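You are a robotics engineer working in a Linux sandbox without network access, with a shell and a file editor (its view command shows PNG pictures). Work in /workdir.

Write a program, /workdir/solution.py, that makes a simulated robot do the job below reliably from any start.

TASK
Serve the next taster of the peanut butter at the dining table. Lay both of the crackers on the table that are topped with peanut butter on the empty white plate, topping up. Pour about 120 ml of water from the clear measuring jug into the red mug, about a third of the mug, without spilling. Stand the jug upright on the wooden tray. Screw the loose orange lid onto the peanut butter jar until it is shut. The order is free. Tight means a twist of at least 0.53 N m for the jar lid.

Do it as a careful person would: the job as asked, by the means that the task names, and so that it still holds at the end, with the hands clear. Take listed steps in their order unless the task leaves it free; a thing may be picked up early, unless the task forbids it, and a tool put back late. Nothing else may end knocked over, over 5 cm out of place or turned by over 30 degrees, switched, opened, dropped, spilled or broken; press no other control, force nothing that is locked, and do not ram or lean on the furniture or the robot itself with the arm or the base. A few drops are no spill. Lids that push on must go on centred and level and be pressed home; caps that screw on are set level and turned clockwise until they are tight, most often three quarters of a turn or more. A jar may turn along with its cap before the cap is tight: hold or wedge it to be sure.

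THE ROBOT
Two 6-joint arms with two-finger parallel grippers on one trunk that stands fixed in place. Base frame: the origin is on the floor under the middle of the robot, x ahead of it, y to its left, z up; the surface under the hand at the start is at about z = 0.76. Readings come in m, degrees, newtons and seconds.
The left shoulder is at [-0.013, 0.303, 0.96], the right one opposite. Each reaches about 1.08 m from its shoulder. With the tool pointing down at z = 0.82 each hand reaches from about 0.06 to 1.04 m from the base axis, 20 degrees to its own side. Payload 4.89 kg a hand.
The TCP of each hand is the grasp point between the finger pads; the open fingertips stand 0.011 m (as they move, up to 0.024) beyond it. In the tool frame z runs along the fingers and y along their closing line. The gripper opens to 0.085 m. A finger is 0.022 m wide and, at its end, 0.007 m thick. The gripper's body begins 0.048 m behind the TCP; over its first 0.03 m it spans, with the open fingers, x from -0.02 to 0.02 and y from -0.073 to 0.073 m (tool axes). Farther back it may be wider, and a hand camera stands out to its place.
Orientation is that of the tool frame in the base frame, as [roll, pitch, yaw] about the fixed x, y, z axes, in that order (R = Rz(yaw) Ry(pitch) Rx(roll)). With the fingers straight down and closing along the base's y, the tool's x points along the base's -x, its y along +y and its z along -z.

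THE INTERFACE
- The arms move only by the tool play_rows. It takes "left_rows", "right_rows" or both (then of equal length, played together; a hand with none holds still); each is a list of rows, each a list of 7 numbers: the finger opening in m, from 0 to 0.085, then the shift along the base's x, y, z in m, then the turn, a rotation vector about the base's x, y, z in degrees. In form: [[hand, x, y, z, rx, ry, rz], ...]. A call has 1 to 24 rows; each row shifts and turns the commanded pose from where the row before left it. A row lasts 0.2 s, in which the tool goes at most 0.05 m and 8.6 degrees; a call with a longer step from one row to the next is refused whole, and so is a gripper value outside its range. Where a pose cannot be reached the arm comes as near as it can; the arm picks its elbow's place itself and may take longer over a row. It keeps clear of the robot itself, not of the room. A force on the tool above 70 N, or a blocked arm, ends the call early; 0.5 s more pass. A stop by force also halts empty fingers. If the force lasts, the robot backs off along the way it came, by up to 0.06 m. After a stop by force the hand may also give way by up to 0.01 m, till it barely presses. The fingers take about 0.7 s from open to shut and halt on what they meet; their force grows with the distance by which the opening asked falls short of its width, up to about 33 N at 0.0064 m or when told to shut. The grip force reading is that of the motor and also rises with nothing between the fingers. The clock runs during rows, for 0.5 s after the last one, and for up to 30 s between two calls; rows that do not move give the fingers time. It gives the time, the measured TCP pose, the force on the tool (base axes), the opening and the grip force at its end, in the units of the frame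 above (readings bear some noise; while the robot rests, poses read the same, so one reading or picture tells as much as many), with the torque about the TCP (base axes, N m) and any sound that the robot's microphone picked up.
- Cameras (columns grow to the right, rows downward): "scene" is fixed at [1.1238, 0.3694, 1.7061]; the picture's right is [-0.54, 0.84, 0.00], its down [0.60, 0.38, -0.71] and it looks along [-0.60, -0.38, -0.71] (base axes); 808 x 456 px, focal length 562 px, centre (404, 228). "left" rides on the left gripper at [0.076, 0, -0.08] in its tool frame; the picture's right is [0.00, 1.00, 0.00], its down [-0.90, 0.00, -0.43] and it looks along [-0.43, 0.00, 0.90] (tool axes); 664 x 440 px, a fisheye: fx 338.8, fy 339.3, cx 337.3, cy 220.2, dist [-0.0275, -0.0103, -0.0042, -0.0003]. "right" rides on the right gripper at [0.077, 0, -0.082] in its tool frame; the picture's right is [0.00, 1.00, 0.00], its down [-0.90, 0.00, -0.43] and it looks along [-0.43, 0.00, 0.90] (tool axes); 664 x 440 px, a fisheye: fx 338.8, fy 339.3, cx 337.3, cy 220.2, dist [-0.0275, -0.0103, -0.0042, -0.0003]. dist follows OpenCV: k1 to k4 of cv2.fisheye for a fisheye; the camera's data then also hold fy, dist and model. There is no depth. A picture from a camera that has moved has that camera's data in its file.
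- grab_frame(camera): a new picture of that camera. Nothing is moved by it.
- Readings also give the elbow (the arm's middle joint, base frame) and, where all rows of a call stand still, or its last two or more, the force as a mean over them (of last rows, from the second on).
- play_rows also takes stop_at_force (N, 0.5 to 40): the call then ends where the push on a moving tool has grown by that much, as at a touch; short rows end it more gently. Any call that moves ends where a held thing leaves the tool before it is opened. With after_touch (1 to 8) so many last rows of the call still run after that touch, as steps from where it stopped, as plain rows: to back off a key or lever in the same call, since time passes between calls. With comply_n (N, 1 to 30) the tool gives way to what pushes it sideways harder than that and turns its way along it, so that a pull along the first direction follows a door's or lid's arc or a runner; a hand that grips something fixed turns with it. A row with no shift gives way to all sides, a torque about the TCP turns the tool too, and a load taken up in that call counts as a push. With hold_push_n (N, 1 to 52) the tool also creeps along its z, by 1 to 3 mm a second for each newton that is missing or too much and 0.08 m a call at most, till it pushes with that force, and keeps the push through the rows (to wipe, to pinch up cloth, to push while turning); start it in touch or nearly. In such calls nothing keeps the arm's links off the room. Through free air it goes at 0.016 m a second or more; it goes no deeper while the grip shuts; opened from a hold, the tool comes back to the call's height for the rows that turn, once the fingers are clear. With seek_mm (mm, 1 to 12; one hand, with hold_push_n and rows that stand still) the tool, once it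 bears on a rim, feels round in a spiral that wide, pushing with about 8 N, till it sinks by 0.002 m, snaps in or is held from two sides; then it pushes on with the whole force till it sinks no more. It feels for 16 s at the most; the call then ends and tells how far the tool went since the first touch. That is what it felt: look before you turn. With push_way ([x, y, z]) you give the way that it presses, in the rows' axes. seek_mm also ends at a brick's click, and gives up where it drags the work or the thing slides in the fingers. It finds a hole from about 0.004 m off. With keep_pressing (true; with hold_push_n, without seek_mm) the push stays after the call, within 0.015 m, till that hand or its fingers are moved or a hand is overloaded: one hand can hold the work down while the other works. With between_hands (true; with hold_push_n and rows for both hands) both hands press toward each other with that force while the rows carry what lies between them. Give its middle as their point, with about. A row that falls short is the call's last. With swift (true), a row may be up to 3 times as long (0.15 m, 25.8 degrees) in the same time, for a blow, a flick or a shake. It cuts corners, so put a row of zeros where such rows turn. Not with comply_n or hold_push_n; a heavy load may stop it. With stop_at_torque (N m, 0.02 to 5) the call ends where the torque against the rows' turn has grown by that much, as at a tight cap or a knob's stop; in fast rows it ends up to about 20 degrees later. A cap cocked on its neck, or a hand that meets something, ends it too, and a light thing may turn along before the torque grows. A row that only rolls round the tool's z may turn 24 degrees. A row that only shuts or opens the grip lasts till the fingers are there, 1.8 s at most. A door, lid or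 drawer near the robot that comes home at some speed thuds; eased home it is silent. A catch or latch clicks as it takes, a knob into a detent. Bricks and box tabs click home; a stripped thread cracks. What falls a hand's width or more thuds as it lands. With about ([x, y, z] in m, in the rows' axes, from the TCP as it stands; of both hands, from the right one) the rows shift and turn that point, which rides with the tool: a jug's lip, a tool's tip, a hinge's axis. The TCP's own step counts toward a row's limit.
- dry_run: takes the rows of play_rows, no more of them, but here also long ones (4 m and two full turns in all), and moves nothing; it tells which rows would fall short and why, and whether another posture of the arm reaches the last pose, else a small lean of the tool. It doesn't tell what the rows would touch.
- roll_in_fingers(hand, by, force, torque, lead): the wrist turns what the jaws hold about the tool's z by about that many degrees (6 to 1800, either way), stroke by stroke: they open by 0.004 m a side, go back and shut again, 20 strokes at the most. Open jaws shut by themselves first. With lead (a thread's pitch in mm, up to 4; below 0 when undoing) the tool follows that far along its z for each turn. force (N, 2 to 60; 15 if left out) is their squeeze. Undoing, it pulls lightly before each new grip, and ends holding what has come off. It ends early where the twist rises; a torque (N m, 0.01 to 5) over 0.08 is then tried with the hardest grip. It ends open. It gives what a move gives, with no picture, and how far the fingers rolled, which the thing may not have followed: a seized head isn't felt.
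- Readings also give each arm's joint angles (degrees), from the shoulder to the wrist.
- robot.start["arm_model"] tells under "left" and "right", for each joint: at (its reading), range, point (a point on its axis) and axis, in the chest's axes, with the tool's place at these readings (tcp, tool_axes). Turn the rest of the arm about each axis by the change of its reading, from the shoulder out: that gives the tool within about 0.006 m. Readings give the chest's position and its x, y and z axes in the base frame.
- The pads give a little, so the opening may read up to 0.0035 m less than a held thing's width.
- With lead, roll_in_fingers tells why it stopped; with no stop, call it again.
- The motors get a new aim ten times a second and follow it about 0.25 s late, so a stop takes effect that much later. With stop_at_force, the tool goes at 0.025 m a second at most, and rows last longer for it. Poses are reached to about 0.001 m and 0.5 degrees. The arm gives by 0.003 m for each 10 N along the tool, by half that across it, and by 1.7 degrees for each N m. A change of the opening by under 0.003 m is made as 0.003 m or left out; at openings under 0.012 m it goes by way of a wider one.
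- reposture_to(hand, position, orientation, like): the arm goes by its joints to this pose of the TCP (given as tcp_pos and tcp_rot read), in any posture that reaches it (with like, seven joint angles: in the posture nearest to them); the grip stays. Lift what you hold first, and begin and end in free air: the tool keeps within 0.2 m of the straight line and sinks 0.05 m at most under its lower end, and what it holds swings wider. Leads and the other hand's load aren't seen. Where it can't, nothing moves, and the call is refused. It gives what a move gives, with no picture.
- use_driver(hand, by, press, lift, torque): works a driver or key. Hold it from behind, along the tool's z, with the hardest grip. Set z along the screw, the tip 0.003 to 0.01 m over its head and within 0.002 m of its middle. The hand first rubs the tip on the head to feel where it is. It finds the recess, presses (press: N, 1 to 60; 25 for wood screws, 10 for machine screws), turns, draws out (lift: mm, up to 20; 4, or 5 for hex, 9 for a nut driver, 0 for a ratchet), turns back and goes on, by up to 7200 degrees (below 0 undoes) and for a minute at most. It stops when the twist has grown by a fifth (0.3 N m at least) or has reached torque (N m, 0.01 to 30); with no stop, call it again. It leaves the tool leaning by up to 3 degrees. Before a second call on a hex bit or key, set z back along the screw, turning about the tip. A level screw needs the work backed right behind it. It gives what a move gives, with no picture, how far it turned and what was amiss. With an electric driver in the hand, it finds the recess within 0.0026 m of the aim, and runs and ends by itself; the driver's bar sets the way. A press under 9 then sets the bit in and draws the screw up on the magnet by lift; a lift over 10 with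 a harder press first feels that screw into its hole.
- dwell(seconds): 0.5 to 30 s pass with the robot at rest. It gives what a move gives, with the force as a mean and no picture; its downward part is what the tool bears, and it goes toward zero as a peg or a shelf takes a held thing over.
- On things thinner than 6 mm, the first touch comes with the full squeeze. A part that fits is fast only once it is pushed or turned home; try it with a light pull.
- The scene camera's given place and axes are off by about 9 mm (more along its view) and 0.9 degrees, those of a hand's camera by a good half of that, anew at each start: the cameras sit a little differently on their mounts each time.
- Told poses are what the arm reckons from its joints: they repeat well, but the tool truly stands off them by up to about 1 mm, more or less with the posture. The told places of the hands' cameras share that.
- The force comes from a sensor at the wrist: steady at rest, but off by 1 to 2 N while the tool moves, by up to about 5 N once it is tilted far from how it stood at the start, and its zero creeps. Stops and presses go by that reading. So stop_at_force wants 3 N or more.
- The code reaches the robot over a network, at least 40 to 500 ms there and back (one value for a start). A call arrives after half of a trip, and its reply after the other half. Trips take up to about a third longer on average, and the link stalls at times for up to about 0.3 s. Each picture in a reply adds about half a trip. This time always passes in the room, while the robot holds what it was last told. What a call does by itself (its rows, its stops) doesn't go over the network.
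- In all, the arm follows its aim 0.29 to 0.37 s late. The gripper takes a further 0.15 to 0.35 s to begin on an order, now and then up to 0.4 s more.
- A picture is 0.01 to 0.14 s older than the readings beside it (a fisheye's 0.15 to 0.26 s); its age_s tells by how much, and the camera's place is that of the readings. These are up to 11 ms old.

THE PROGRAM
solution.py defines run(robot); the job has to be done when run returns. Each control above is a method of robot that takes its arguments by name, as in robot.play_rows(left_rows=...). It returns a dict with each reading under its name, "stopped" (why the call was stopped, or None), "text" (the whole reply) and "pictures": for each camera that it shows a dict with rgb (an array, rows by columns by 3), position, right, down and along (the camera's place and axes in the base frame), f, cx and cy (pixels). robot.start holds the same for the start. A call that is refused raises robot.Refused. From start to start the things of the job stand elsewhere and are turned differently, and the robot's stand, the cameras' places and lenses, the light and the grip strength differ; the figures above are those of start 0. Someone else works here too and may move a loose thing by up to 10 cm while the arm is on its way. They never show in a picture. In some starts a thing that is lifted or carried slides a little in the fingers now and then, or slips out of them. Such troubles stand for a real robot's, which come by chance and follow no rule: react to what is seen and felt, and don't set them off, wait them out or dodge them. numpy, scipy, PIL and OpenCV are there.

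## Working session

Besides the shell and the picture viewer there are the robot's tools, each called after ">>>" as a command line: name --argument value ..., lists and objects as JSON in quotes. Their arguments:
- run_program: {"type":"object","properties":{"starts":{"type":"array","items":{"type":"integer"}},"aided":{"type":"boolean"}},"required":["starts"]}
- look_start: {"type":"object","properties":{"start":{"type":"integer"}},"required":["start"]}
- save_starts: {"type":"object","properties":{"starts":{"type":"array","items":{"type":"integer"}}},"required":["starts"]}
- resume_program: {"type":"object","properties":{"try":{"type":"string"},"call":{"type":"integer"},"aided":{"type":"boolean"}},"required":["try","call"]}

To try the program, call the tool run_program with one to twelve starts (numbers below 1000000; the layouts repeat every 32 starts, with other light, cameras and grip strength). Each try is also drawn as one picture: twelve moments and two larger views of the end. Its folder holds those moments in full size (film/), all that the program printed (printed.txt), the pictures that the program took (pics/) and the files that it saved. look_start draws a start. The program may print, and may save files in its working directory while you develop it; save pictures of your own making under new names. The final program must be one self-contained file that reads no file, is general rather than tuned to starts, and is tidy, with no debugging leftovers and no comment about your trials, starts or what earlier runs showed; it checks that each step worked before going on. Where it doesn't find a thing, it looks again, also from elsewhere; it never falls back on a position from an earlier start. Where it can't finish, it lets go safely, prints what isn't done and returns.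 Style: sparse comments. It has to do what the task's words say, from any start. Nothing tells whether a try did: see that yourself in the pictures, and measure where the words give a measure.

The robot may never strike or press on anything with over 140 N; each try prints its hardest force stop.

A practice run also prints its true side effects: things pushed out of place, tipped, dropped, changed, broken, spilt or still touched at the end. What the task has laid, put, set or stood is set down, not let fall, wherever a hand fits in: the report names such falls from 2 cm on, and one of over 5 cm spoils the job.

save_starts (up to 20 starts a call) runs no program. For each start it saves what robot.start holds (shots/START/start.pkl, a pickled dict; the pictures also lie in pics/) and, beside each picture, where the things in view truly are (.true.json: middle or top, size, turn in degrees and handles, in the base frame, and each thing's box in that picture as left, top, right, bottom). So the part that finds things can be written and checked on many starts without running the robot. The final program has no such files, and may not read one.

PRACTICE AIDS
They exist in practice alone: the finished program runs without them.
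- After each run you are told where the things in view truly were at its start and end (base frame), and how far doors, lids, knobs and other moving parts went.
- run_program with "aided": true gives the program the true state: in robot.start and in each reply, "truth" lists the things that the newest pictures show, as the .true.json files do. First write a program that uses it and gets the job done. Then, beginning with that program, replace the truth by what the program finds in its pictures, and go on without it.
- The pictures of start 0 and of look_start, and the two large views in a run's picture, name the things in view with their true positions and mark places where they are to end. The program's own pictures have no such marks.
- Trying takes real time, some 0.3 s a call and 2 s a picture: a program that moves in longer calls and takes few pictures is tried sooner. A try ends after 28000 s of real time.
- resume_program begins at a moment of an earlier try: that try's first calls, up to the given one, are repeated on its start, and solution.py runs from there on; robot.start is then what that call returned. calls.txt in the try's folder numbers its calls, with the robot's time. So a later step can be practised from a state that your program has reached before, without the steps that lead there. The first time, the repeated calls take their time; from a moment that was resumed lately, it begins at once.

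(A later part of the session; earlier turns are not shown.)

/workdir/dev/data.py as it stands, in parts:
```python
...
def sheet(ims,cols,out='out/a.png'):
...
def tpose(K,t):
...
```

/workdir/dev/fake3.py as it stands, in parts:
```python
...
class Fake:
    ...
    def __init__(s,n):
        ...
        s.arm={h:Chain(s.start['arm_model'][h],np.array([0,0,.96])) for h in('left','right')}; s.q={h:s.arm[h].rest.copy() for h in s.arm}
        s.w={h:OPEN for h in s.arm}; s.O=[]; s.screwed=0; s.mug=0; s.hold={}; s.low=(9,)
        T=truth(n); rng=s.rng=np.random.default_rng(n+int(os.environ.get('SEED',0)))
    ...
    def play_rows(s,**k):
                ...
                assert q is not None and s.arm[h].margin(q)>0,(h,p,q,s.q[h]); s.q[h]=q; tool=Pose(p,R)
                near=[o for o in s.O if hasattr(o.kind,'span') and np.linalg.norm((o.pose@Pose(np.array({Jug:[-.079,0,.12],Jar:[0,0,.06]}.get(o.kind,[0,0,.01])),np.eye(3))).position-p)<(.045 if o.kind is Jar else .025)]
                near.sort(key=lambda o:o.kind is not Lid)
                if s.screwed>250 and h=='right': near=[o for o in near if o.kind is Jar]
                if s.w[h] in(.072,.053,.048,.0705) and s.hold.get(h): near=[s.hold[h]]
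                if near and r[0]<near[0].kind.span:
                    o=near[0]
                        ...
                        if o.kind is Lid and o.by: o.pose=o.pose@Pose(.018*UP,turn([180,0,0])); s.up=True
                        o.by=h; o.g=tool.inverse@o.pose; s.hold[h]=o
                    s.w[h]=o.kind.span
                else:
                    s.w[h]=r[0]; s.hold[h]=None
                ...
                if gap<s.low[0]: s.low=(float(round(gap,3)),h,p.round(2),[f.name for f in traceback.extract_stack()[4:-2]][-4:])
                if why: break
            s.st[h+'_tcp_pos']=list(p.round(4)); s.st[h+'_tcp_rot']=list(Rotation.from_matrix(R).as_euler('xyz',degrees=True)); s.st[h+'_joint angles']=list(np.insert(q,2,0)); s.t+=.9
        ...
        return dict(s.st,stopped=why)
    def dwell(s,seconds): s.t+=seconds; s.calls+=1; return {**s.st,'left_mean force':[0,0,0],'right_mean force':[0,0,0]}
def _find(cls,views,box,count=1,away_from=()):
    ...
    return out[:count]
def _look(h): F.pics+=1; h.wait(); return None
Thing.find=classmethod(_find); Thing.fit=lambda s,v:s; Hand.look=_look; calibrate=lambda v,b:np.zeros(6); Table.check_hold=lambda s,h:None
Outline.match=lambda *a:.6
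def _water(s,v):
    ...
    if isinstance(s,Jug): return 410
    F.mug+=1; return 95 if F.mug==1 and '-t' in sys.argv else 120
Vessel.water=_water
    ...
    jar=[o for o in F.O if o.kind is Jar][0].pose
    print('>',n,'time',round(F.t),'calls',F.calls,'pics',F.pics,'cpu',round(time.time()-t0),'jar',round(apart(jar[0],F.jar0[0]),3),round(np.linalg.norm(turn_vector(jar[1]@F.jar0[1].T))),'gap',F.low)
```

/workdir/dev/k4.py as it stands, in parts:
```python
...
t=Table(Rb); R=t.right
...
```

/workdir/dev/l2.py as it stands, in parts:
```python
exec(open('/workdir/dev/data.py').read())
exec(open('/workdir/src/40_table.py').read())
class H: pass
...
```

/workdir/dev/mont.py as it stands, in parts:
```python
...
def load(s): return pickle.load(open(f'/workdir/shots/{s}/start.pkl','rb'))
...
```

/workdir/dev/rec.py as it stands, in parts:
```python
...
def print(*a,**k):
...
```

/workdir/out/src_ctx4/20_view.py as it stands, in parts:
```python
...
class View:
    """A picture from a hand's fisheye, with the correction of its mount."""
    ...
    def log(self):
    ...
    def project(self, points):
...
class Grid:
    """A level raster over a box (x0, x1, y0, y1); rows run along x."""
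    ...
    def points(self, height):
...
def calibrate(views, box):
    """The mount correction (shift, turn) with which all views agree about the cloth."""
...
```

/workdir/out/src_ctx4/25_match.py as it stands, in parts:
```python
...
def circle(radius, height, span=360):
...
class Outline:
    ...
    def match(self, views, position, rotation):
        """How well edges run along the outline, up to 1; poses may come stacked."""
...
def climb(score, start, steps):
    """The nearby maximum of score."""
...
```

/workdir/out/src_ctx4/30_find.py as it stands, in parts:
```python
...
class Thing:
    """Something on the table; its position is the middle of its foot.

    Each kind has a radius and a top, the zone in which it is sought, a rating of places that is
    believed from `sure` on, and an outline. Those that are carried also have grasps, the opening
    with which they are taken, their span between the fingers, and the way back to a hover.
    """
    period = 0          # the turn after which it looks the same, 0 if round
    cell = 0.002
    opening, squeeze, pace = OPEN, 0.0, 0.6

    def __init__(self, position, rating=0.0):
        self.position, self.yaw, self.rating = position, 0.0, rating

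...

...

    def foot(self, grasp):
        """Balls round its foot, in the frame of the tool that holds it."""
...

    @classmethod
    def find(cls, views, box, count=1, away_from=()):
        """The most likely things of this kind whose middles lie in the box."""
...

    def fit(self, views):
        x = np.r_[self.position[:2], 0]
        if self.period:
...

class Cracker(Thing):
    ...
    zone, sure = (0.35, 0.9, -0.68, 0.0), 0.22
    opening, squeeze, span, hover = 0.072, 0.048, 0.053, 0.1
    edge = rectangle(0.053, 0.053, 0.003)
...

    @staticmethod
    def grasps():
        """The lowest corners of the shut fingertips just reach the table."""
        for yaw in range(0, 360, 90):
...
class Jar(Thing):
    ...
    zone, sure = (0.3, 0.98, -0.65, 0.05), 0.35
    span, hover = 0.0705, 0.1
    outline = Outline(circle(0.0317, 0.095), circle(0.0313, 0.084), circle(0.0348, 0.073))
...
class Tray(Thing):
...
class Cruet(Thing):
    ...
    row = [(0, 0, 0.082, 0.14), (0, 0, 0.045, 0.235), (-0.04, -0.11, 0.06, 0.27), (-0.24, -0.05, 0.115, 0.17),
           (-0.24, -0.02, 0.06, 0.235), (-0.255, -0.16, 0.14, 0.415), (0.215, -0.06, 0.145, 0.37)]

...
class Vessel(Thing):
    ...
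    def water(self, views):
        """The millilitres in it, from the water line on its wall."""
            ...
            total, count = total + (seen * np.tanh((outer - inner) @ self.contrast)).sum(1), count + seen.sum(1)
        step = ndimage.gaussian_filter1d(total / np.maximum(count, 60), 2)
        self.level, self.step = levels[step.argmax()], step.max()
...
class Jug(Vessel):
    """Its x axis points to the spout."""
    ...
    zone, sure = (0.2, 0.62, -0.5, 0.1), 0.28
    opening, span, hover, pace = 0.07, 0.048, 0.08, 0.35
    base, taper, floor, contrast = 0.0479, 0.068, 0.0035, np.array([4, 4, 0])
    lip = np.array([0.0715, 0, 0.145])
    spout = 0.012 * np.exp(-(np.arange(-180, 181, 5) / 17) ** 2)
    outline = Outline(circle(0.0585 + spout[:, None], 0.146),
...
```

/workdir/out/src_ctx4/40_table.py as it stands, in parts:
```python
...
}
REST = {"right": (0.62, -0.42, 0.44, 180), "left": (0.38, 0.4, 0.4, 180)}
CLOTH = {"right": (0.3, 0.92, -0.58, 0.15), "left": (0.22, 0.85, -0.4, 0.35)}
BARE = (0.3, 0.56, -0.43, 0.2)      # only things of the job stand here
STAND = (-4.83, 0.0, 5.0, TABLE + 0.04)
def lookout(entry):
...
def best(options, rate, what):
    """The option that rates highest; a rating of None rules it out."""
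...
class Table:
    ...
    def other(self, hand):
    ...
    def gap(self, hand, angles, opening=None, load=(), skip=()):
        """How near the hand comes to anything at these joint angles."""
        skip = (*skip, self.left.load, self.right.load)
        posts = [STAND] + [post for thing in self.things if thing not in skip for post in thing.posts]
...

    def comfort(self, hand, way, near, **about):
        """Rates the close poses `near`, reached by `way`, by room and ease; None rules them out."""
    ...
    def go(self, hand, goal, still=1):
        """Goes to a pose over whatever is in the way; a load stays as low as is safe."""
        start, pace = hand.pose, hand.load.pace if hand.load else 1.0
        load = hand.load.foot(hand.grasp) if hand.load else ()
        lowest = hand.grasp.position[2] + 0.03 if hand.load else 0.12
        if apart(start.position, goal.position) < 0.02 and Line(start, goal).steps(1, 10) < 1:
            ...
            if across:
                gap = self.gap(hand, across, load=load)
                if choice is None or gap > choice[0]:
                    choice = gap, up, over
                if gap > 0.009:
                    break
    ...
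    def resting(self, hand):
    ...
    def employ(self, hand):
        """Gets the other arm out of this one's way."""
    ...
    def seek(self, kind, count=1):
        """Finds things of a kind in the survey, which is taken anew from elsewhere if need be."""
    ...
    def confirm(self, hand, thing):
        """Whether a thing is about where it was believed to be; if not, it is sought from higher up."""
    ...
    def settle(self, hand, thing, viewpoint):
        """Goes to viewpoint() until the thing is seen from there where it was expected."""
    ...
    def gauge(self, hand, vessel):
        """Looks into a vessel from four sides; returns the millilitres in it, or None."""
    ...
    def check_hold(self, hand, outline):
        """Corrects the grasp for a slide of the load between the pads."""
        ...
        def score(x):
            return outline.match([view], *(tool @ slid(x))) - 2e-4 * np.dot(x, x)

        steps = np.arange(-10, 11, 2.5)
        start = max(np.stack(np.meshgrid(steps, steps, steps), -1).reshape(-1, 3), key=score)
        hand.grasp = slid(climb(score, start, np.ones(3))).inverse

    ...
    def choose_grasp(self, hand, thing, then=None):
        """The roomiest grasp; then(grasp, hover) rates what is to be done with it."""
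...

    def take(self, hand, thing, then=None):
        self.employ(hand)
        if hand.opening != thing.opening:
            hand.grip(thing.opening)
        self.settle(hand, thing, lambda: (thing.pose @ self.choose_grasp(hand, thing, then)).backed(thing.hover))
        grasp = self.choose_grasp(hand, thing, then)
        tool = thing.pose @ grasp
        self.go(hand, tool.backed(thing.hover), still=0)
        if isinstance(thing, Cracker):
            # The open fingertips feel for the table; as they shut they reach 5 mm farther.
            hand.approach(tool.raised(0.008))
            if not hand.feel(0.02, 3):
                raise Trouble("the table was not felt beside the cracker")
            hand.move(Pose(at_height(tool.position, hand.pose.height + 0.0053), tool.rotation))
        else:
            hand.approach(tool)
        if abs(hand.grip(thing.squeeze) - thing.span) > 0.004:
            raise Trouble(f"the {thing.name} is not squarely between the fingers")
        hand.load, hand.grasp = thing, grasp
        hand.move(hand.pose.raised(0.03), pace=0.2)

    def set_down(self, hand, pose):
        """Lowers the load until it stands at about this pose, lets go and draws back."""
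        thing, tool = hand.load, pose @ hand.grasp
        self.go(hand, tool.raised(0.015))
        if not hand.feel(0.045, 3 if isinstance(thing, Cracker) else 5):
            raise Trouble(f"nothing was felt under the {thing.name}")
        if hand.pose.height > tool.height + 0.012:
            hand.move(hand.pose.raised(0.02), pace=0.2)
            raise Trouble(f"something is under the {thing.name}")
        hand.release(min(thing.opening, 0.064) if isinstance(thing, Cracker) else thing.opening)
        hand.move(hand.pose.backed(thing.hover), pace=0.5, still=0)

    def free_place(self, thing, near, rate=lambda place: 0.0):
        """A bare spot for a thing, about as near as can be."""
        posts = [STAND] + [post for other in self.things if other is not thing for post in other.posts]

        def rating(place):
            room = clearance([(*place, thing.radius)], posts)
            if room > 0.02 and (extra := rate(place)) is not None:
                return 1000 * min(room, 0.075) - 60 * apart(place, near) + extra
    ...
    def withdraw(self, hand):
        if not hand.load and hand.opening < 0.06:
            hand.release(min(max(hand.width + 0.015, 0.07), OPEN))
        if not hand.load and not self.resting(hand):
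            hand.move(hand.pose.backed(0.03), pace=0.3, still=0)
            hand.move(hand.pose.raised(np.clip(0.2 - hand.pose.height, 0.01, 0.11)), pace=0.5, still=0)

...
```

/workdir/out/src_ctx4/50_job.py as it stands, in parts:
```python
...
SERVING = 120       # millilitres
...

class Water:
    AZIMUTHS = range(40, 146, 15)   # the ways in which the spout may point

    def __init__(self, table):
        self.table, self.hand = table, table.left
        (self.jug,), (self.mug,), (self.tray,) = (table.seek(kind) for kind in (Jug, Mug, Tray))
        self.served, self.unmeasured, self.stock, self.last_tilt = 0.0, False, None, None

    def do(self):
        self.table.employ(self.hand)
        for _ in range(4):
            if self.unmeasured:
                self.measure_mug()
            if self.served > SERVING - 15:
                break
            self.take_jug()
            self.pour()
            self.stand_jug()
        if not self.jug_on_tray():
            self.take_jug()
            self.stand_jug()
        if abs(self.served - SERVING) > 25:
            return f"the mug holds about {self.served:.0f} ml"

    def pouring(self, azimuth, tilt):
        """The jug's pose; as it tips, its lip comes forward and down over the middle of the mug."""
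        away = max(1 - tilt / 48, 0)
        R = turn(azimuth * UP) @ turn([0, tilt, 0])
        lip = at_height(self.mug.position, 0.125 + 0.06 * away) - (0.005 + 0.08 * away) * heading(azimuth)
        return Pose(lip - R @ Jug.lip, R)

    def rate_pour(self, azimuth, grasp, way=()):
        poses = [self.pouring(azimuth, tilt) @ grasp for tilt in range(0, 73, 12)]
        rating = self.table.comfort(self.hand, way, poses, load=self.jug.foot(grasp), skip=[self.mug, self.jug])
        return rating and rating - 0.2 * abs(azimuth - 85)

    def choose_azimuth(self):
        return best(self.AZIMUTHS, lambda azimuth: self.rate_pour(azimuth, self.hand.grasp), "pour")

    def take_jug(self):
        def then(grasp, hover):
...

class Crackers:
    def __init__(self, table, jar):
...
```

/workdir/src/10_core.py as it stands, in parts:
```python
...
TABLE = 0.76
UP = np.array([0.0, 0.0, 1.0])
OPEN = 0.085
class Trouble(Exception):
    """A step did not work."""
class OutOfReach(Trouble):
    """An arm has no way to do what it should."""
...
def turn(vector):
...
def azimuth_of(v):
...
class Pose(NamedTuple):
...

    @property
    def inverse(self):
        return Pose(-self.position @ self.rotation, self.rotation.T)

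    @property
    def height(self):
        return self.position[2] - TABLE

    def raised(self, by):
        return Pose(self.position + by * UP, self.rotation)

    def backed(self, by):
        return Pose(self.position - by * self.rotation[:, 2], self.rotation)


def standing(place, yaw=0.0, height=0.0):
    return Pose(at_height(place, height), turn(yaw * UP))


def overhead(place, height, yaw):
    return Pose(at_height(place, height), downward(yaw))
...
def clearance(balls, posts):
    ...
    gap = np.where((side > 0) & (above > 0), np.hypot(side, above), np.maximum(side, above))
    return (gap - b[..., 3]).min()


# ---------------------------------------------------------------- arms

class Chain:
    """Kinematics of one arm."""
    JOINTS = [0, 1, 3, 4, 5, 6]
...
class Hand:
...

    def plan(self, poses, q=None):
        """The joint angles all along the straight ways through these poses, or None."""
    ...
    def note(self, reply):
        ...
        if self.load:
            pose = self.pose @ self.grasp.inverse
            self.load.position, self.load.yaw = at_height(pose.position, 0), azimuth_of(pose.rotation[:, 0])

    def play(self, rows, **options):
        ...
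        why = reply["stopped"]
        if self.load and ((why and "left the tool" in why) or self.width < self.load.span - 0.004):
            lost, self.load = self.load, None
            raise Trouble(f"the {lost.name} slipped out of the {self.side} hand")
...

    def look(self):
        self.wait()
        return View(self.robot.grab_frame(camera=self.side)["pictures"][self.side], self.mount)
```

```bash
cd /workdir; cat > dev/k6.py <<'E'
exec(open('/workdir/dev/k4.py').read().split('for lean')[0])
def pouring(mug,azimuth,tilt):
    away=max(1-tilt/48,0); R=turn(azimuth*UP)@turn([0,tilt,0])
    lip=at_height(mug,0.125+0.075*away)-(0.005+0.08*away)*heading(azimuth)
    return Pose(lip-R@Jug.lip,R)
AZ=range(-180,180,15)
for hand in (t.right,t.left):
  q0=hand.plan([lookout(REST[hand.side])])[-1]
  for side in (-90,90):
    for lean in (20,30):
      print(hand.side,side,lean,'tool az from -180 step 15')
      g=Pose(np.array([-.0975,0,.106]),frame(heading(side,-lean),UP)).backed(-.004)
      for mug in((.26,.1),(.31,0),(.32,.18),(.36,.1),(.44,0),(.43,.2)):
        s=''
        for az in AZ:
            P=[pouring(mug,az-side,tl)@g for tl in range(0,73,9)]
            a=hand.plan([P[0]],q0); b=a and hand.chain.trace(P,a[-1])
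            s+='.' if not b else str(int(min(min(hand.chain.margin(q) for q in b)//5,9)))
        print('   ',mug,s[:12],s[12:])
E
python3 dev/k6.py
```

```text
right -90 20 tool az from -180 step 15
    (0.26, 0.1) ....04579742 ....34567883
    (0.31, 0) 545699999... ......345997
    (0.32, 0.18) ........2631 ...0236996..
    (0.36, 0.1) ......258520 ...1357897..
    (0.44, 0) ...24579630. ..23457895..
    (0.43, 0.2) .........420 ...024794...
right -90 30 tool az from -180 step 15
    (0.26, 0.1) 1...46679851 ...134456885
    (0.31, 0) 667899998... ....12345598
    (0.32, 0.18) ........1553 0..1358996..
    (0.36, 0.1) ....11358641 ..025567983.
    (0.44, 0) ...55679740. .0244567862.
    (0.43, 0.2) .........142 ...135893...
right 90 20 tool az from -180 step 15
    (0.26, 0.1) 997642.....1 23421....136
    (0.31, 0) 999997531.02 24320......6
    (0.32, 0.18) 62.........1 24420...0369
    (0.36, 0.1) 852.......02 3431....0369
    (0.44, 0) 8643......22 4320....2579
    (0.43, 0.2) ............ 2421...43672
right 90 30 tool az from -180 step 15
    (0.26, 0.1) 8976652.0.13 45642....136
    (0.31, 0) 89998641..24 44321......6
    (0.32, 0.18) 50.........2 45531..21368
    (0.36, 0.1) 75322.....24 46420.0.0358
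    (0.44, 0) 86553....244 5531....2479
    (0.43, 0.2) ............ 3642...4365.
left -90 20 tool az from -180 step 15
    (0.26, 0.1) ...........2 22..13568999
    (0.31, 0) 96......0234 220.13579999
    (0.32, 0.18) 8........... 122..1356899
    (0.36, 0.1) 9.........02 322..1357999
    (0.44, 0) 89752....023 422......346
    (0.43, 0.2) 99.........0 2322..135799
left -90 30 tool az from -180 step 15
    (0.26, 0.1) ...........1 242..1357998
    (0.31, 0) 86......1234 442..1468999
    (0.32, 0.18) 8........... .232..135799
    (0.36, 0.1) 9.........01 3441.0246899
    (0.44, 0) 89742....135 5442....3556
    (0.43, 0.2) 99.......... 12442.024689
left 90 20 tool az from -180 step 15
    (0.26, 0.1) 999751...... ........9999
    (0.31, 0) 57995432.... ......999654
    (0.32, 0.18) 9998752..... ........9999
    (0.36, 0.1) 88997321.... .......99998
    (0.44, 0) ...5987543.. ..03697542..
    (0.43, 0.2) 989998421... .......99999
left 90 30 tool az from -180 step 15
    (0.26, 0.1) 99751....... ........9999
    (0.31, 0) 789554321... ......999876
    (0.32, 0.18) 998752...... ........9999
    (0.36, 0.1) 999843210... .......99999
    (0.44, 0) ..2687654420 ..047976550.
    (0.43, 0.2) 999984221... .......99999
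```

```bash
cd /workdir; cat > dev/l3.py <<'E'
exec(open('/workdir/dev/data.py').read())
ims=[]
for d in sorted(glob.glob('runs/018_start*')):
    D=pickle.load(open(d+'/log.pkl','rb')); L=D['log']; shots=[e for e in L if 'pic' in e]
    def view(e,m):
        p=dict(e['pic']); p['rgb']=cv2.imdecode(e['pic']['png'],1); return View(p,m)
    m=calibrate([view(e,np.zeros(6)) for e in shots if 'survey' in e['stack']],(.3,.92,-.58,.15))
    k=0
    for e in shots:
        s=e['state']
        if abs(s['right_grip_width']-.034)<.002:
            t=[t for t in e['truth'] if t['name']=='measuring jug'][0]; c,yaw=tpose(Jug,t); v=view(e,m); P=standing(c,yaw)
            sc=lambda x:Jug.outline.match([v],*standing(x,x[2])); x0=np.r_[c[:2],yaw]; x=climb(sc,x0,np.array([.002,.002,2]))
            rng=np.random.default_rng(0); fa=max(sc(climb(sc,x0+np.r_[.04*heading(a)[:2],0],np.array([.002,.002,2]))) for a in range(0,360,45))
            print(d,e['n'],round(sc(x0),2),round(sc(x),2),((x-x0)*[1e3,1e3,1]).round(1),'false',round(fa,2))
            if k in(0,):
                im=v.rgb[...,::-1].copy()
                for u in v.project(Jug.outline.points@P.rotation.T+P.position): cv2.circle(im,tuple(u.round().astype(int).tolist()),1,(0,255,0),-1)
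                ims.append(im)
            k+=1
sheet(ims,2)
E
python3 dev/l3.py
```

```text
runs/018_start3 59 0.56 0.73 [ 0.6 -3.4  0.6] false 0.2
runs/018_start3 80 0.57 0.75 [ 1.2 -3.6 -0.7] false 0.22
runs/018_start3 101 0.62 0.71 [ 0.8 -3.  -0.1] false 0.25
runs/018_start3 122 0.63 0.75 [ 1.4 -2.9 -1.3] false 0.18
runs/018_start3 143 0.6 0.76 [ 1.  -3.5 -1.1] false 0.2
runs/018_start3 164 0.58 0.76 [ 1.1 -3.5 -1.5] false 0.18
runs/018_start3 185 0.64 0.79 [ 0.9 -2.7 -1.2] false 0.2
runs/018_start3 206 0.59 0.79 [ 1.4 -3.7 -0.8] false 0.23
runs/018_start5 60 0.56 0.7 [ 0.4 -1.3 -1.4] false 0.21
runs/018_start5 81 0.55 0.7 [ 0.6 -3.5 -0.3] false 0.16
runs/018_start5 102 0.56 0.69 [ 0. -3. -0.] false 0.24
runs/018_start5 123 0.56 0.67 [ 2.7 -2.7 -0.7] false 0.24
runs/018_start5 144 0.61 0.69 [-0.4 -3.2 -0.5] false 0.27
runs/018_start5 165 0.56 0.69 [ 3.  -1.9 -1.3] false 0.25
runs/018_start5 186 0.58 0.7 [ 2.4 -2.  -1.1] false 0.26
runs/018_start5 207 0.58 0.69 [ 2.3 -2.  -1.8] false 0.25
runs/018_start7 58 0.42 0.63 [ 2.9 -4.1 -0.4] false 0.21
runs/018_start7 79 0.39 0.61 [ 4.5 -4.6 -0.7] false 0.18
runs/018_start7 100 0.42 0.64 [ 4.8 -5.2 -0.2] false 0.21
runs/018_start7 121 0.45 0.63 [ 3.2 -3.5 -0.1] false 0.21
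runs/018_start7 142 0.46 0.62 [ 3.5 -3.1 -1. ] false 0.21
runs/018_start7 163 0.47 0.66 [ 5.1 -4.3 -0. ] false 0.24
runs/018_start7 184 0.47 0.65 [ 4.2 -4.5  0.3] false 0.23
runs/018_start7 205 0.52 0.64 [ 4.7 -3.6 -0.8] false 0.24
```

View /workdir/out/a.png

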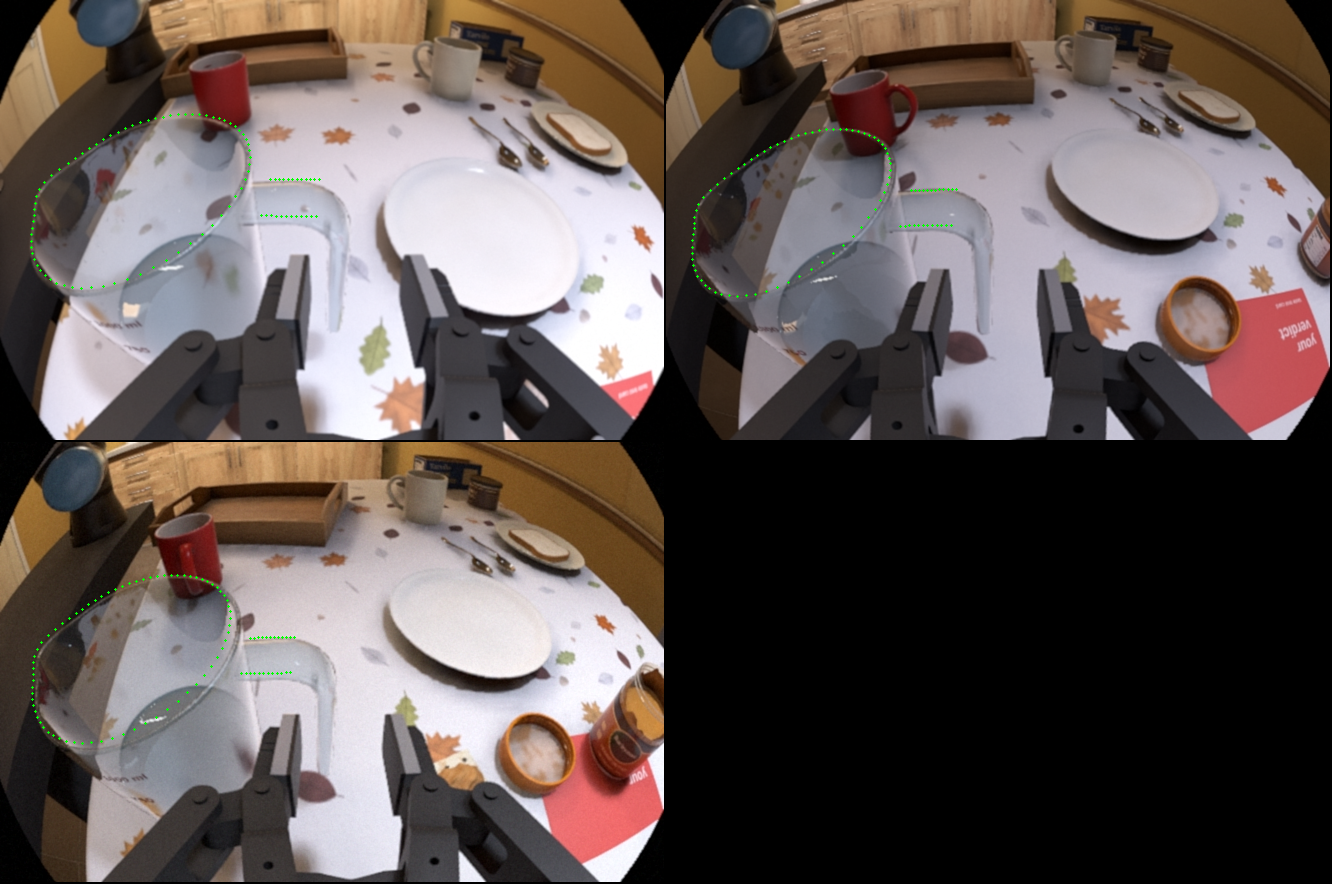

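```bash
cd /workdir; python3 - <<'E'
def sub(p,old,new):
    s=open(p).read(); assert s.count(old)==1,(p,old,s.count(old)); open(p,'w').write(s.replace(old,new))
def between(p,a,b,new):
    s=open(p).read(); i=s.index(a); j=s.index(b,i); open(p,'w').write(s[:i]+new+s[j:])
C,F,T,J='src/10_core.py','src/30_find.py','src/40_table.py','src/50_job.py'
sub(C,'''    return (gap - b[..., 3]).min()
''','''    return (gap - b[..., 3]).min()


def separation(balls, others):
    a, b = balls[:, None], others[None]
    return (np.linalg.norm(a[..., :3] - b[..., :3], axis=-1) - a[..., 3] - b[..., 3]).min()
''')
sub(C,'''        if self.load and ((why and "left the tool" in why) or self.width < self.load.span - 0.004):
''','''        if self.load and ((why and "left the tool" in why) or self.width < self.load.squeeze + 0.001):
''')
sub(C,'''    def plan(self, poses, q=None):''','''    @property
    def burden(self):
        return self.load.balls(self.grasp) if self.load else ()

    def plan(self, poses, q=None):''')
# things
between(F,'    Each kind has a radius','    def __init__(self, position','''    Each kind has a radius and a top, the zone in which it is sought, a rating of places that is
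    believed from `sure` on, and an outline. Those that are carried also have grasps, the openings
    with which they are taken and held, their span between the fingers, the way back to a hover,
    and a slack by which they may come to hang lower.
    """
    period = 0          # the turn after which it looks the same, 0 if round
    cell = 0.002
    opening, squeeze, pace, slack = OPEN, 0.0, 0.6, 0.01

''')
between(F,'    def foot(self, grasp):','    @classmethod\n    def find','''    @property
    def hull(self):
        return circle(self.radius - 0.004, 0.004)[:-1:6]

    def balls(self, grasp):
        """Its hull in the frame of the tool that holds it."""
        return [(*point, 0.004) for point in (self.hull - grasp.position) @ grasp.rotation]

    @staticmethod
    def hanging(grasp):
        return grasp

''')
sub(F,"0.072, 0.048, 0.053, 0.1","0.072, 0.0508, 0.053, 0.1")
sub(F,"span, hover = 0.0705, 0.1","span, hover, slack = 0.0705, 0.1, 0.02")
sub(F,"(-0.255, -0.16, 0.14, 0.415), (0.215, -0.06, 0.145, 0.37)]","(-0.255, -0.16, 0.14, 0.415), (0.215, -0.06, 0.145, 0.37),\n           (0.056, 0.964, 0.075, 0.1)]")
sub(F,"opening, span, hover, pace = 0.07, 0.048, 0.08, 0.35","opening, span, hover, pace, slack = 0.034, 0.01, 0.06, 0.4, 0.022")
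between(F,'''    @staticmethod
    def grasps():
        """One finger inside''','''    @classmethod
    def tilt_for''','''    @property
    def posts(self):
        return super().posts + [(*(self.position - 0.088 * heading(self.yaw))[:2], 0.018, TABLE + 0.138)]

    @staticmethod
    def grasps():
        """From either side, with one finger through the handle."""
        return (Pose(np.array([-0.0975, 0, 0.106]), frame(heading(side, -20), UP)).backed(-0.004) for side in (-90, 90))

    @staticmethod
    def pinches():
        """From above, with one finger inside the wall and the other behind the handle."""
        return (Pose(np.array([-0.079, 0, 0.116]), frame(heading(0, -86.5), heading(yaw))) for yaw in (90, -90))

    @staticmethod
    def hanging(grasp):
        """Its weight tips it forward a little."""
        return Pose(grasp.position, grasp.rotation @ turn([0, 0, -3 * np.sign(grasp.rotation[1, 2])]))

''')
sub(F,'''    spout = 0.012''','''    hull = np.vstack([circle(0.048, 0.004)[:-1:6], circle(0.056, 0.141)[:-1:6], [lip],
                      [(-0.099, y, z) for y in (-0.008, 0.008) for z in (0.03, 0.08)]])
    spout = 0.012''')
sub(F,"np.maximum(count, 60)","np.maximum(count, 25 * len(views) ** 0.6)")
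# table
sub(T,'"left": (0.38, 0.4, 0.4, 180)}','"left": (0.42, 0.42, 0.46, 180)}')
between(T,'        skip = (*skip, self.left.load','    def comfort','''        skip, other = (*skip, self.left.load, self.right.load), self.other(hand)
        posts = [STAND] + [post for thing in self.things if thing not in skip for post in thing.posts]
        balls = np.vstack([hand.chain.balls(q, opening or hand.opening, load) for q in angles])
        return min(clearance(balls, posts), separation(balls, other.chain.balls(other.joints, other.opening, other.burden)))

''')
sub(T,'''        start, pace = hand.pose, hand.load.pace if hand.load else 1.0
        load = hand.load.foot(hand.grasp) if hand.load else ()
''','''        start = hand.pose
        pace, room = (hand.load.pace, hand.load.slack) if hand.load else (1.0, 0.01)
''')
sub(T,"gap = self.gap(hand, across, load=load)","gap = self.gap(hand, across, load=hand.burden)")
sub(T,"if gap > 0.009:","if gap > room:")
between(T,'    def take(self, hand','    def free_place','''    def take(self, hand, thing, then=None):
        self.employ(hand)
        self.settle(hand, thing, lambda: (thing.pose @ self.choose_grasp(hand, thing, then)).backed(thing.hover))
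        grasp = self.choose_grasp(hand, thing, then)
        self.go(hand, (thing.pose @ grasp).backed(thing.hover), still=0)
        self.seize(hand, thing, grasp)

    def seize(self, hand, thing, grasp):
        """From the hover: goes in, shuts the fingers and lifts."""
        tool = thing.pose @ grasp
        hand.grip(thing.opening)
        if isinstance(thing, Cracker):
            # The open fingertips feel for the table; as they shut they reach 5 mm farther.
            hand.approach(tool.raised(0.008))
            if not hand.feel(0.02, 3):
                raise Trouble("the table was not felt beside the cracker")
            hand.move(Pose(at_height(tool.position, hand.pose.height + 0.0053), tool.rotation))
        else:
            hand.approach(tool)
        if abs(hand.grip(thing.squeeze) - thing.span) > 0.004 or hand.width < thing.squeeze + 0.001:
            raise Trouble(f"the {thing.name} is not squarely between the fingers")
        hand.load, hand.grasp = thing, thing.hanging(grasp)
        hand.move((thing.pose @ hand.grasp).raised(hand.pose.height - tool.height + 0.03), pace=0.2)
        if isinstance(thing, Jar):
            self.check_hold(hand, thing.outline)
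            if abs(hand.width - thing.span) > 0.003 or np.linalg.norm(hand.grasp.position - grasp.position) > 0.008:
                hand.feel(0.045, 4)
                hand.release()
                raise Trouble(f"the {thing.name} slid in the fingers")

    def set_down(self, hand, pose):
        """Lowers the load until it stands at about this pose, lets go and draws back."""
        thing, tool = hand.load, pose @ hand.grasp
        self.go(hand, tool.raised(thing.slack + 0.01))
        if not hand.feel(thing.slack + 0.035, 3 if isinstance(thing, Cracker) else 4.5):
            raise Trouble(f"nothing was felt under the {thing.name}")
        early = hand.pose.height - tool.height
        if early > thing.slack:
            hand.grasp = hand.grasp.raised(early / 2)
            hand.move(hand.pose.raised(0.03), pace=0.2)
            raise Trouble(f"the {thing.name} met something too soon")
        hand.release(0.064 if isinstance(thing, Cracker) else thing.opening)
        hand.move(hand.pose.backed(thing.hover), pace=0.4, still=0)

''')
sub(T,'''            hand.release(min(max(hand.width + 0.015, 0.07), OPEN))
        if not hand.load and not self.resting(hand):
            hand.move(hand.pose.backed(0.03), pace=0.3, still=0)
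''','''            hand.release(Jug.opening if hand.width < 0.04 else min(hand.width + 0.017, OPEN))
        if not hand.load and not self.resting(hand):
            hand.move(hand.pose.backed(0.06 if hand.opening == Jug.opening else 0.03), pace=0.3, still=0)
            hand.grip(OPEN) if hand.opening != Jug.opening and hand.pose.height > 0.2 else None
''')
sub(T,'''            hand.grip(OPEN) if hand.opening != Jug.opening and hand.pose.height > 0.2 else None
''','')
sub(C,'''    def look(self):
        self.wait()
''','''    def look(self, steady=False):
        if not steady:
            self.wait()
''')
between(J,'class Water:','class Crackers:','''class Water:
    """The right hand pours while the left one's camera watches the level in the mug."""

    def __init__(self, table):
        self.table, self.hand, self.eye = table, table.right, table.left
        (self.jug,), (self.mug,), (self.tray,) = (table.seek(kind) for kind in (Jug, Mug, Tray))
        self.served, self.stock, self.onset, self.azimuth = 0.0, None, 50.0, None

    def do(self):
        if self.served < SERVING - 20:
            self.take_jug()
            self.pour()
        elif not self.hand.load:
            self.take_jug()
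        self.stand_jug()
        if abs(self.served - SERVING) > 25:
            return f"the mug holds about {self.served:.0f} ml"

    # Taking the jug

    def inspector(self):
        near = apart(self.jug.position, self.hand.chain.points[0]) < 0.3
        return self.table.employ(self.eye if near else self.hand)

    def rate_take(self, pose, grasp):
        tool = pose @ grasp
        hover = tool.backed(Jug.hover)
        here = self.table.comfort(self.hand, [], [hover.raised(0.05), hover, tool], opening=Jug.opening, skip=[self.jug])
        if here is None or here < 14:
            return None
        later = max(filter(None, (self.rate_pour(azimuth, grasp, [tool]) for azimuth in range(45, 211, 15))), default=None)
        return later and here + later

    def take_jug(self):
        table, hand, jug = self.table, self.hand, self.jug
        if self.stock is None:
            self.stock = table.gauge(self.inspector(), jug)
        if self.stock is None:
            raise Trouble("the water in the jug was not seen")
        for _ in range(3):
            eye = self.inspector()
            table.settle(eye, jug, lambda: overhead(jug.position, 0.225, 150))
            table.employ(hand)
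            if any(self.rate_take(jug.pose, grasp) for grasp in jug.grasps()):
                break
            self.shift_jug()
        grasp = best(jug.grasps(), lambda grasp: self.rate_take(jug.pose, grasp), "take the jug by its handle")
        table.go(hand, (jug.pose @ grasp).backed(Jug.hover + 0.02), still=0)
        if not jug.stands_in([hand.look()], 0.012):
            raise Trouble("the jug is no longer where it was")
        table.seize(hand, jug, grasp)

    def plan_shift(self):
        """The hand, pinch and way for the least shift that brings the handle within reach."""
        table, jug = self.table, self.jug
        start, yaw = jug.position, jug.yaw

        def way(place, by, pinch):
            return lambda s: standing(start + s * (place - start), yaw + s * by) @ pinch

        def rate(option):
            hand, pinch, place, by, taking = option
            poses = [way(place, by, pinch)(s) for s in np.linspace(0, 1, 13)]
            rating = table.comfort(hand, [], poses, opening=0.07, load=jug.balls(pinch), skip=[jug])
            return rating and rating + taking - 0.1 * abs(by)

        places = sorted(Grid(BARE, 0.04).points(0).reshape(-1, 3), key=lambda place: apart(place, start))
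        for place in [start] + places[:40]:
            takings = {by: max(filter(None, (self.rate_take(standing(place, yaw + by), grasp) for grasp in jug.grasps())),
                               default=0) for by in range(-90, 91, 30)}
            for hand in (self.hand, self.eye):
                options = [(hand, pinch, place, by, taking) for by, taking in takings.items() if taking > 45
                           for pinch in jug.pinches()]
                if any(map(rate, options)):
                    _, pinch, _, by, _ = best(options, rate, "")
                    return hand, way(place, by, pinch), max(apart(place, start) / 0.012, abs(by) / 3.5, 1), pinch
        raise OutOfReach("there is no way to turn the jug's handle toward the hand")

    def shift_jug(self):
        """The pinch is a poor hold, so the jug stays just over the table."""
        table, jug = self.table, self.jug
        hand, way, steps, pinch = self.plan_shift()
        table.employ(hand).grip(0.07)
        table.go(hand, way(0).backed(0.08), still=0)
        if not jug.stands_in([hand.look()], 0.008):
            raise Trouble("the jug is no longer where it was")
        hand.approach(way(0))
        if abs(hand.grip(0) - 0.048) > 0.004:
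            raise Trouble("the jug is not squarely between the fingers")
        hand.move(way(0).raised(0.014), pace=0.2)
        hand.sweep(lambda s: way(s).raised(0.014), steps)
        hand.feel(0.03, 4.5)
        hand.release(0.07)
        hand.move(hand.pose.backed(0.08), pace=0.4, still=0)
        jug.stand(way(1) @ pinch.inverse)

    # Pouring

    def pouring(self, azimuth, tilt):
        """The jug's pose; as it tips, its lip comes forward and down over the middle of the mug."""
        away = max(1 - tilt / (self.onset - 4), 0)
        R = turn(azimuth * UP) @ turn([0, tilt, 0])
        height = max(0.125, 0.04 + (R @ (Jug.lip - [0.05, 0, 0]))[2]) + 0.02 * away
        lip = at_height(self.mug.position, height) - (0.005 + 0.08 * away) * heading(azimuth)
        return Pose(lip - R @ Jug.lip, R)

    def rate_pour(self, azimuth, grasp, way=()):
        poses = [self.pouring(azimuth, tilt) @ grasp for tilt in range(0, 73, 12)]
        rating = self.table.comfort(self.hand, way, poses, load=self.jug.balls(grasp), skip=[self.mug, self.jug])
        return rating and rating - 0.05 * abs(azimuth - 100)

    def watch_pose(self):
        """Plans the pour; the left hand then looks into the mug from across it."""
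        table, hand, eye = self.table, self.hand, self.eye
        self.azimuth = best(range(45, 211, 15), lambda azimuth: self.rate_pour(azimuth, hand.grasp), "pour")
        angles = hand.plan([self.pouring(self.azimuth, tilt) @ hand.grasp for tilt in range(0, 73, 12)])
        swept = np.vstack([hand.chain.balls(q, hand.opening, hand.burden) for q in angles[-7:]])

        def pose(side):
            return Pose(at_height(self.mug.position + 0.125 * heading(side), 0.16), frame(heading(side + 180, -45), UP))

        def rate(side):
            angles = eye.plan([pose(side)])
            if angles and (room := separation(eye.chain.balls(angles[-1], eye.opening), swept)) > 0.015:
                rating = table.comfort(eye, [], [pose(side)])
                return rating and rating + 400 * min(room, 0.06) - 0.1 * abs(side - self.azimuth)

        return pose(best(range(15, 181, 15), rate, "watch the mug"))

    def pour(self):
        table, hand, eye = self.table, self.hand, self.eye
        self.onset = Jug.tilt_for(self.stock - self.served)
        for _ in range(3):
            table.settle(eye, self.mug, self.watch_pose)
            table.go(hand, self.pouring(self.azimuth, 0) @ hand.grasp)
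            if table.confirm(eye, self.mug):
                break
        else:
            raise Trouble("the mug does not stay in its place")
        try:
            self.meter()
        finally:
            if hand.load:
                self.tip(self.onset - 9)
                hand.wait(1)
                self.tip(0)
        self.served = self.mug.water([eye.look()]) or 0.0
        print("served", self.served)

    def meter(self):
        """Tips the jug on for as long as the stream would fall short of the serving."""
        hand, eye, mug = self.hand, self.eye, self.mug
        limit = Jug.tilt_for(self.stock - SERVING) + 4
        self.tip(self.onset - 4)
        if not mug.stands_in([eye.look()], 0.006):
            raise Trouble("the mug is no longer where it was")
        tilt, history = self.onset, []
        self.tip(tilt)
        for _ in range(45):
            seen = mug.water([eye.look(steady=True)])
            self.served = max(seen or 0.0, self.served)
            history = history[-2:] + [(hand.readings["clock"], self.served)]
            flow = (self.served - history[0][1]) / max(history[-1][0] - history[0][0], 1.0)
            print("meter", tilt, seen, mug.step, flow)
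            if self.served + 1.2 * flow > SERVING - 2:
                return
            short = SERVING - self.served - 5 * flow
            if short > 0 and tilt < limit:
                tilt += np.clip(short / 110, 0.3, 0.8)
                self.tip(tilt)
            else:
                hand.wait(0.5)

    def tip(self, tilt):
        hand = self.hand
        axis = (hand.pose @ hand.grasp.inverse).rotation[:, 2]
        now = np.degrees(np.arctan2(axis @ heading(self.azimuth), axis[2]))
        hand.sweep(lambda s: self.pouring(self.azimuth, now + s * (tilt - now)) @ hand.grasp, abs(tilt - now) / 3 + 0.1)

    # Standing it on the tray

    def choose_stance(self):
        table, hand, tray = self.table, self.hand, self.tray

        def rate(option):
            along, stance = option
            tool = stance @ hand.grasp
            rating = table.comfort(hand, [], [tool.raised(0.1), tool, tool.backed(Jug.hover)], skip=[tray])
            return rating and rating - 60 * abs(along) - 0.03 * abs(wrap(azimuth_of(stance.rotation[:, 0]) - self.jug.yaw))

        options = [(along, standing(tray.position + along * heading(tray.yaw) + 0.02 * heading(yaw), yaw, Tray.floor))
                   for along in (0, -0.045, 0.045) for yaw in range(0, 360, 15)]
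        return best(options, rate, "stand the jug on the tray")[1]

    def stand_jug(self):
        table, hand, eye = self.table, self.hand, self.eye
        for _ in range(3):
            table.settle(eye, self.tray, lambda: lookout(REST["left"]))
            stance = self.choose_stance()
            table.go(hand, (stance @ hand.grasp).raised(0.09), still=0)
            if self.tray.stands_in([eye.look()], 0.02):
                break
        else:
            raise Trouble("the tray does not stay in its place")
        table.set_down(hand, stance)
        self.jug.stand(stance)
        print("stands", self.jug.stands_in([hand.look()], 0.03, Tray.floor))


''')
sub(F,'''    def fit(self, views):
        x = np.r_[self.position[:2], 0]''','''    def stand(self, pose):
        self.position, self.yaw = at_height(pose.position, 0), azimuth_of(pose.rotation[:, 0])

    def stands_in(self, views, reach, height=0.0):
        """Whether the views show it upright within so much of its place."""
        def match(x):
            return self.outline.match(views, *standing(x, x[2], height))

        starts = [np.r_[self.position[:2] + reach * np.array([a, b]), self.yaw]
                  for a in np.linspace(-1, 1, 9) for b in np.linspace(-1, 1, 9)]
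        x = climb(match, max(starts, key=match), np.array([0.002, 0.002, 2.0]))
        print("stands_in", self.name, match(x), apart(x, self.position))
        return match(x) > self.sure and apart(x, self.position) < reach

    def fit(self, views):
        x = np.r_[self.position[:2], 0]''')
sub(C,'''            pose = self.pose @ self.grasp.inverse
            self.load.position, self.load.yaw = at_height(pose.position, 0), azimuth_of(pose.rotation[:, 0])
''','''            self.load.stand(self.pose @ self.grasp.inverse)
''')
sub(T,'''        steps = np.arange(-10, 11, 2.5)
        start = max(np.stack(np.meshgrid(steps, steps, steps), -1).reshape(-1, 3), key=score)
''','''        steps = np.arange(-10, 11, 2.5)
        start = max(np.stack(np.meshgrid(steps, np.arange(-5, 2000 * hand.load.slack - 5, 2.5), steps), -1).reshape(-1, 3), key=score)
''')
sub(T,"- 2e-4 * np.dot(x, x)","- 0.002 * np.linalg.norm(x)")
E
cat > /tmp/p.py <<'E'
s=open('dev/fake3.py').read()
s=s.replace("Table.check_hold=lambda s,h:None","Table.check_hold=lambda s,h,o:None; Thing.stands_in=lambda s,v,r,h=0:any(isinstance(s,o.kind) and apart(o.pose.position,s.position)<r for o in F.O)")
s=s.replace("def _look(h): F.pics+=1; h.wait(); return None","def _look(h,steady=False): F.pics+=1; h.wait(); return None")
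s=s.replace("np.linalg.norm((o.pose@Pose(np.array({Jug:[-.079,0,.12],Jar:[0,0,.06]}.get(o.kind,[0,0,.01])),np.eye(3))).position-p)<(.045 if o.kind is Jar else .025)]","np.linalg.norm((o.pose@Pose(np.array({Jug:[-.088,0,.11],Jar:[0,0,.06]}.get(o.kind,[0,0,.01])),np.eye(3))).position-p)<(.045 if o.kind is Jar else .025)]\n                span=lambda o:.048 if o.kind is Jug and R[2,2]<-.9 else o.kind.span")
s=s.replace("if s.w[h] in(.072,.053,.048,.0705) and","if s.w[h] in(.072,.053,.048,.0705,.01) and").replace("r[0]<near[0].kind.span","r[0]<span(near[0])").replace("s.w[h]=o.kind.span","s.w[h]=span(o)")
s=s.replace("o.by=h; o.g=tool.inverse@o.pose; s.hold[h]=o","o.by=h; o.g=tool.inverse@o.pose; s.hold[h]=o\n                        if o.kind is Jug: s.note.append(('A' if span(o)>.02 else 'E'+'-+'[int(o.g.rotation[2,1]>0)])+h[0]+str(round(azimuth_of(R[:,2]))))\n                        if o.kind is Jug and span(o)<.02: o.g=Jug.hanging(o.g.inverse).inverse")
s=s.replace("s.hold={};","s.hold={}; s.note=[]; s.arms=(9,); s.tilt=0;")
s=s.replace("                if why: break","                oh='left' if h=='right' else 'right'; g2=separation(s.arm[h].balls(q,s.w[h]),s.arm[oh].balls(s.q[oh],s.w[oh]))\n                if g2<s.arms[0] and not {'hand_over','screw','seat_lid'}&{f.name for f in traceback.extract_stack()}: s.arms=(float(round(g2,3)),h,[f.name for f in traceback.extract_stack()[4:-2]][-5:-1])\n                for o in held:\n                    if o.kind is Jug and (tl:=np.degrees(np.arccos(min(1,o.pose.rotation[2,2]))))>s.tilt:\n                        s.tilt=tl; s.az=round(azimuth_of(o.pose.rotation[:,2])); s.mug=max(0,(tl-Jug.tilt_for(410))*22)\n                if why: break")
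s=s.replace("    F.mug+=1; return 95 if F.mug==1 and '-t' in sys.argv else 120","    return F.mug or None")
s=s.replace("s.t+=.9\n","s.t+=.9; s.st['clock']=s.t\n").replace("s.t+=seconds; s.calls+=1;","s.t+=seconds; s.calls+=1; s.st['clock']=s.t;")
s=s.replace("'gap',F.low)","*F.note,'pour',getattr(F,'az',0),round(F.mug),'gap',F.low[0],F.low[3][0],'arms',*F.arms)")
open('dev/fake3.py','w').write(s)
E
python3 /tmp/p.py; (python3 dev/fake3.py 0 1 2 3 4 5 6 7 > out/f1.txt 2>&1 &  python3 dev/fake3.py 24 17 19 14 11 9 16 20 > out/f2.txt 2>&1; wait); cut -c1-250 out/f1.txt out/f2.txt
```

```text
> 0 time 485 calls 239 pics 60 cpu 6 jar 0.0 0 E-r148 pour 75 121 gap -0.014 stand_jug arms 0.023 left ['let_go', 'move']
> 1 time 466 calls 235 pics 60 cpu 6 jar 0.0 0 E+r-95 pour 105 121 gap 0.01 stand_jug arms 0.023 left ['let_go', 'move']
> 2 time 465 calls 233 pics 60 cpu 6 jar 0.0 0 E-r149 pour -165 121 gap 0.01 stand_jug arms 0.023 left ['let_go', 'move']
> 3 time 469 calls 235 pics 60 cpu 6 jar 0.0 0 E+r172 pour 90 121 gap 0.01 stand_jug arms 0.023 left ['let_go', 'move']
Trouble: there is no way to turn the jug's handle toward the hand
Trouble: there is no way to turn the jug's handle toward the hand
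Trouble: there is no way to turn the jug's handle toward the hand
Trouble: there is no way to turn the jug's handle toward the hand
Not done: water: there is no way to turn the jug's handle toward the hand
> 4 time 396 calls 189 pics 37 cpu 171 jar 0.0 0 pour 0 0 gap -0.017 set_down arms 0.023 left ['let_go', 'move']
> 5 time 477 calls 240 pics 59 cpu 6 jar 0.0 0 E-r-169 pour 45 121 gap -0.014 stand_jug arms 0.023 left ['let_go', 'move']
> 6 time 466 calls 234 pics 59 cpu 5 jar 0.0 0 E-r-153 pour -165 121 gap 0.009 take_jug arms 0.023 left ['let_go', 'move']
> 7 time 472 calls 236 pics 60 cpu 6 jar 0.0 0 E+r-93 pour 90 121 gap 0.01 stand_jug arms 0.023 left ['let_go', 'move']
> 24 time 465 calls 233 pics 60 cpu 6 jar 0.0 0 E+r-133 pour 105 121 gap 0.01 stand_jug arms 0.023 left ['let_go', 'move']
> 17 time 475 calls 237 pics 60 cpu 6 jar 0.0 0 E-r109 pour 180 121 gap 0.01 stand_jug arms 0.023 left ['let_go', 'move']
> 19 time 485 calls 240 pics 60 cpu 6 jar 0.0 0 E-r92 pour -165 121 gap 0.01 stand_jug arms 0.023 left ['let_go', 'move']
> 14 time 461 calls 233 pics 59 cpu 6 jar 0.0 0 E+r-179 pour 60 121 gap 0.002 hold_jar arms 0.023 left ['let_go', 'move']
> 11 time 469 calls 237 pics 60 cpu 6 jar 0.0 0 E-r-99 pour 45 121 gap -0.013 stand_jug arms 0.023 left ['let_go', 'move']
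> 9 time 488 calls 240 pics 60 cpu 6 jar 0.0 0 E-r-122 pour 75 121 gap -0.014 stand_jug arms 0.022 right ['pour', 'go', 'move']
> 16 time 479 calls 237 pics 60 cpu 6 jar 0.0 0 E-r139 pour 180 121 gap 0.01 stand_jug arms 0.023 left ['let_go', 'move']
> 20 time 471 calls 235 pics 60 cpu 6 jar 0.0 0 E-r174 pour -165 121 gap 0.01 stand_jug arms 0.023 left ['let_go', 'move']
```

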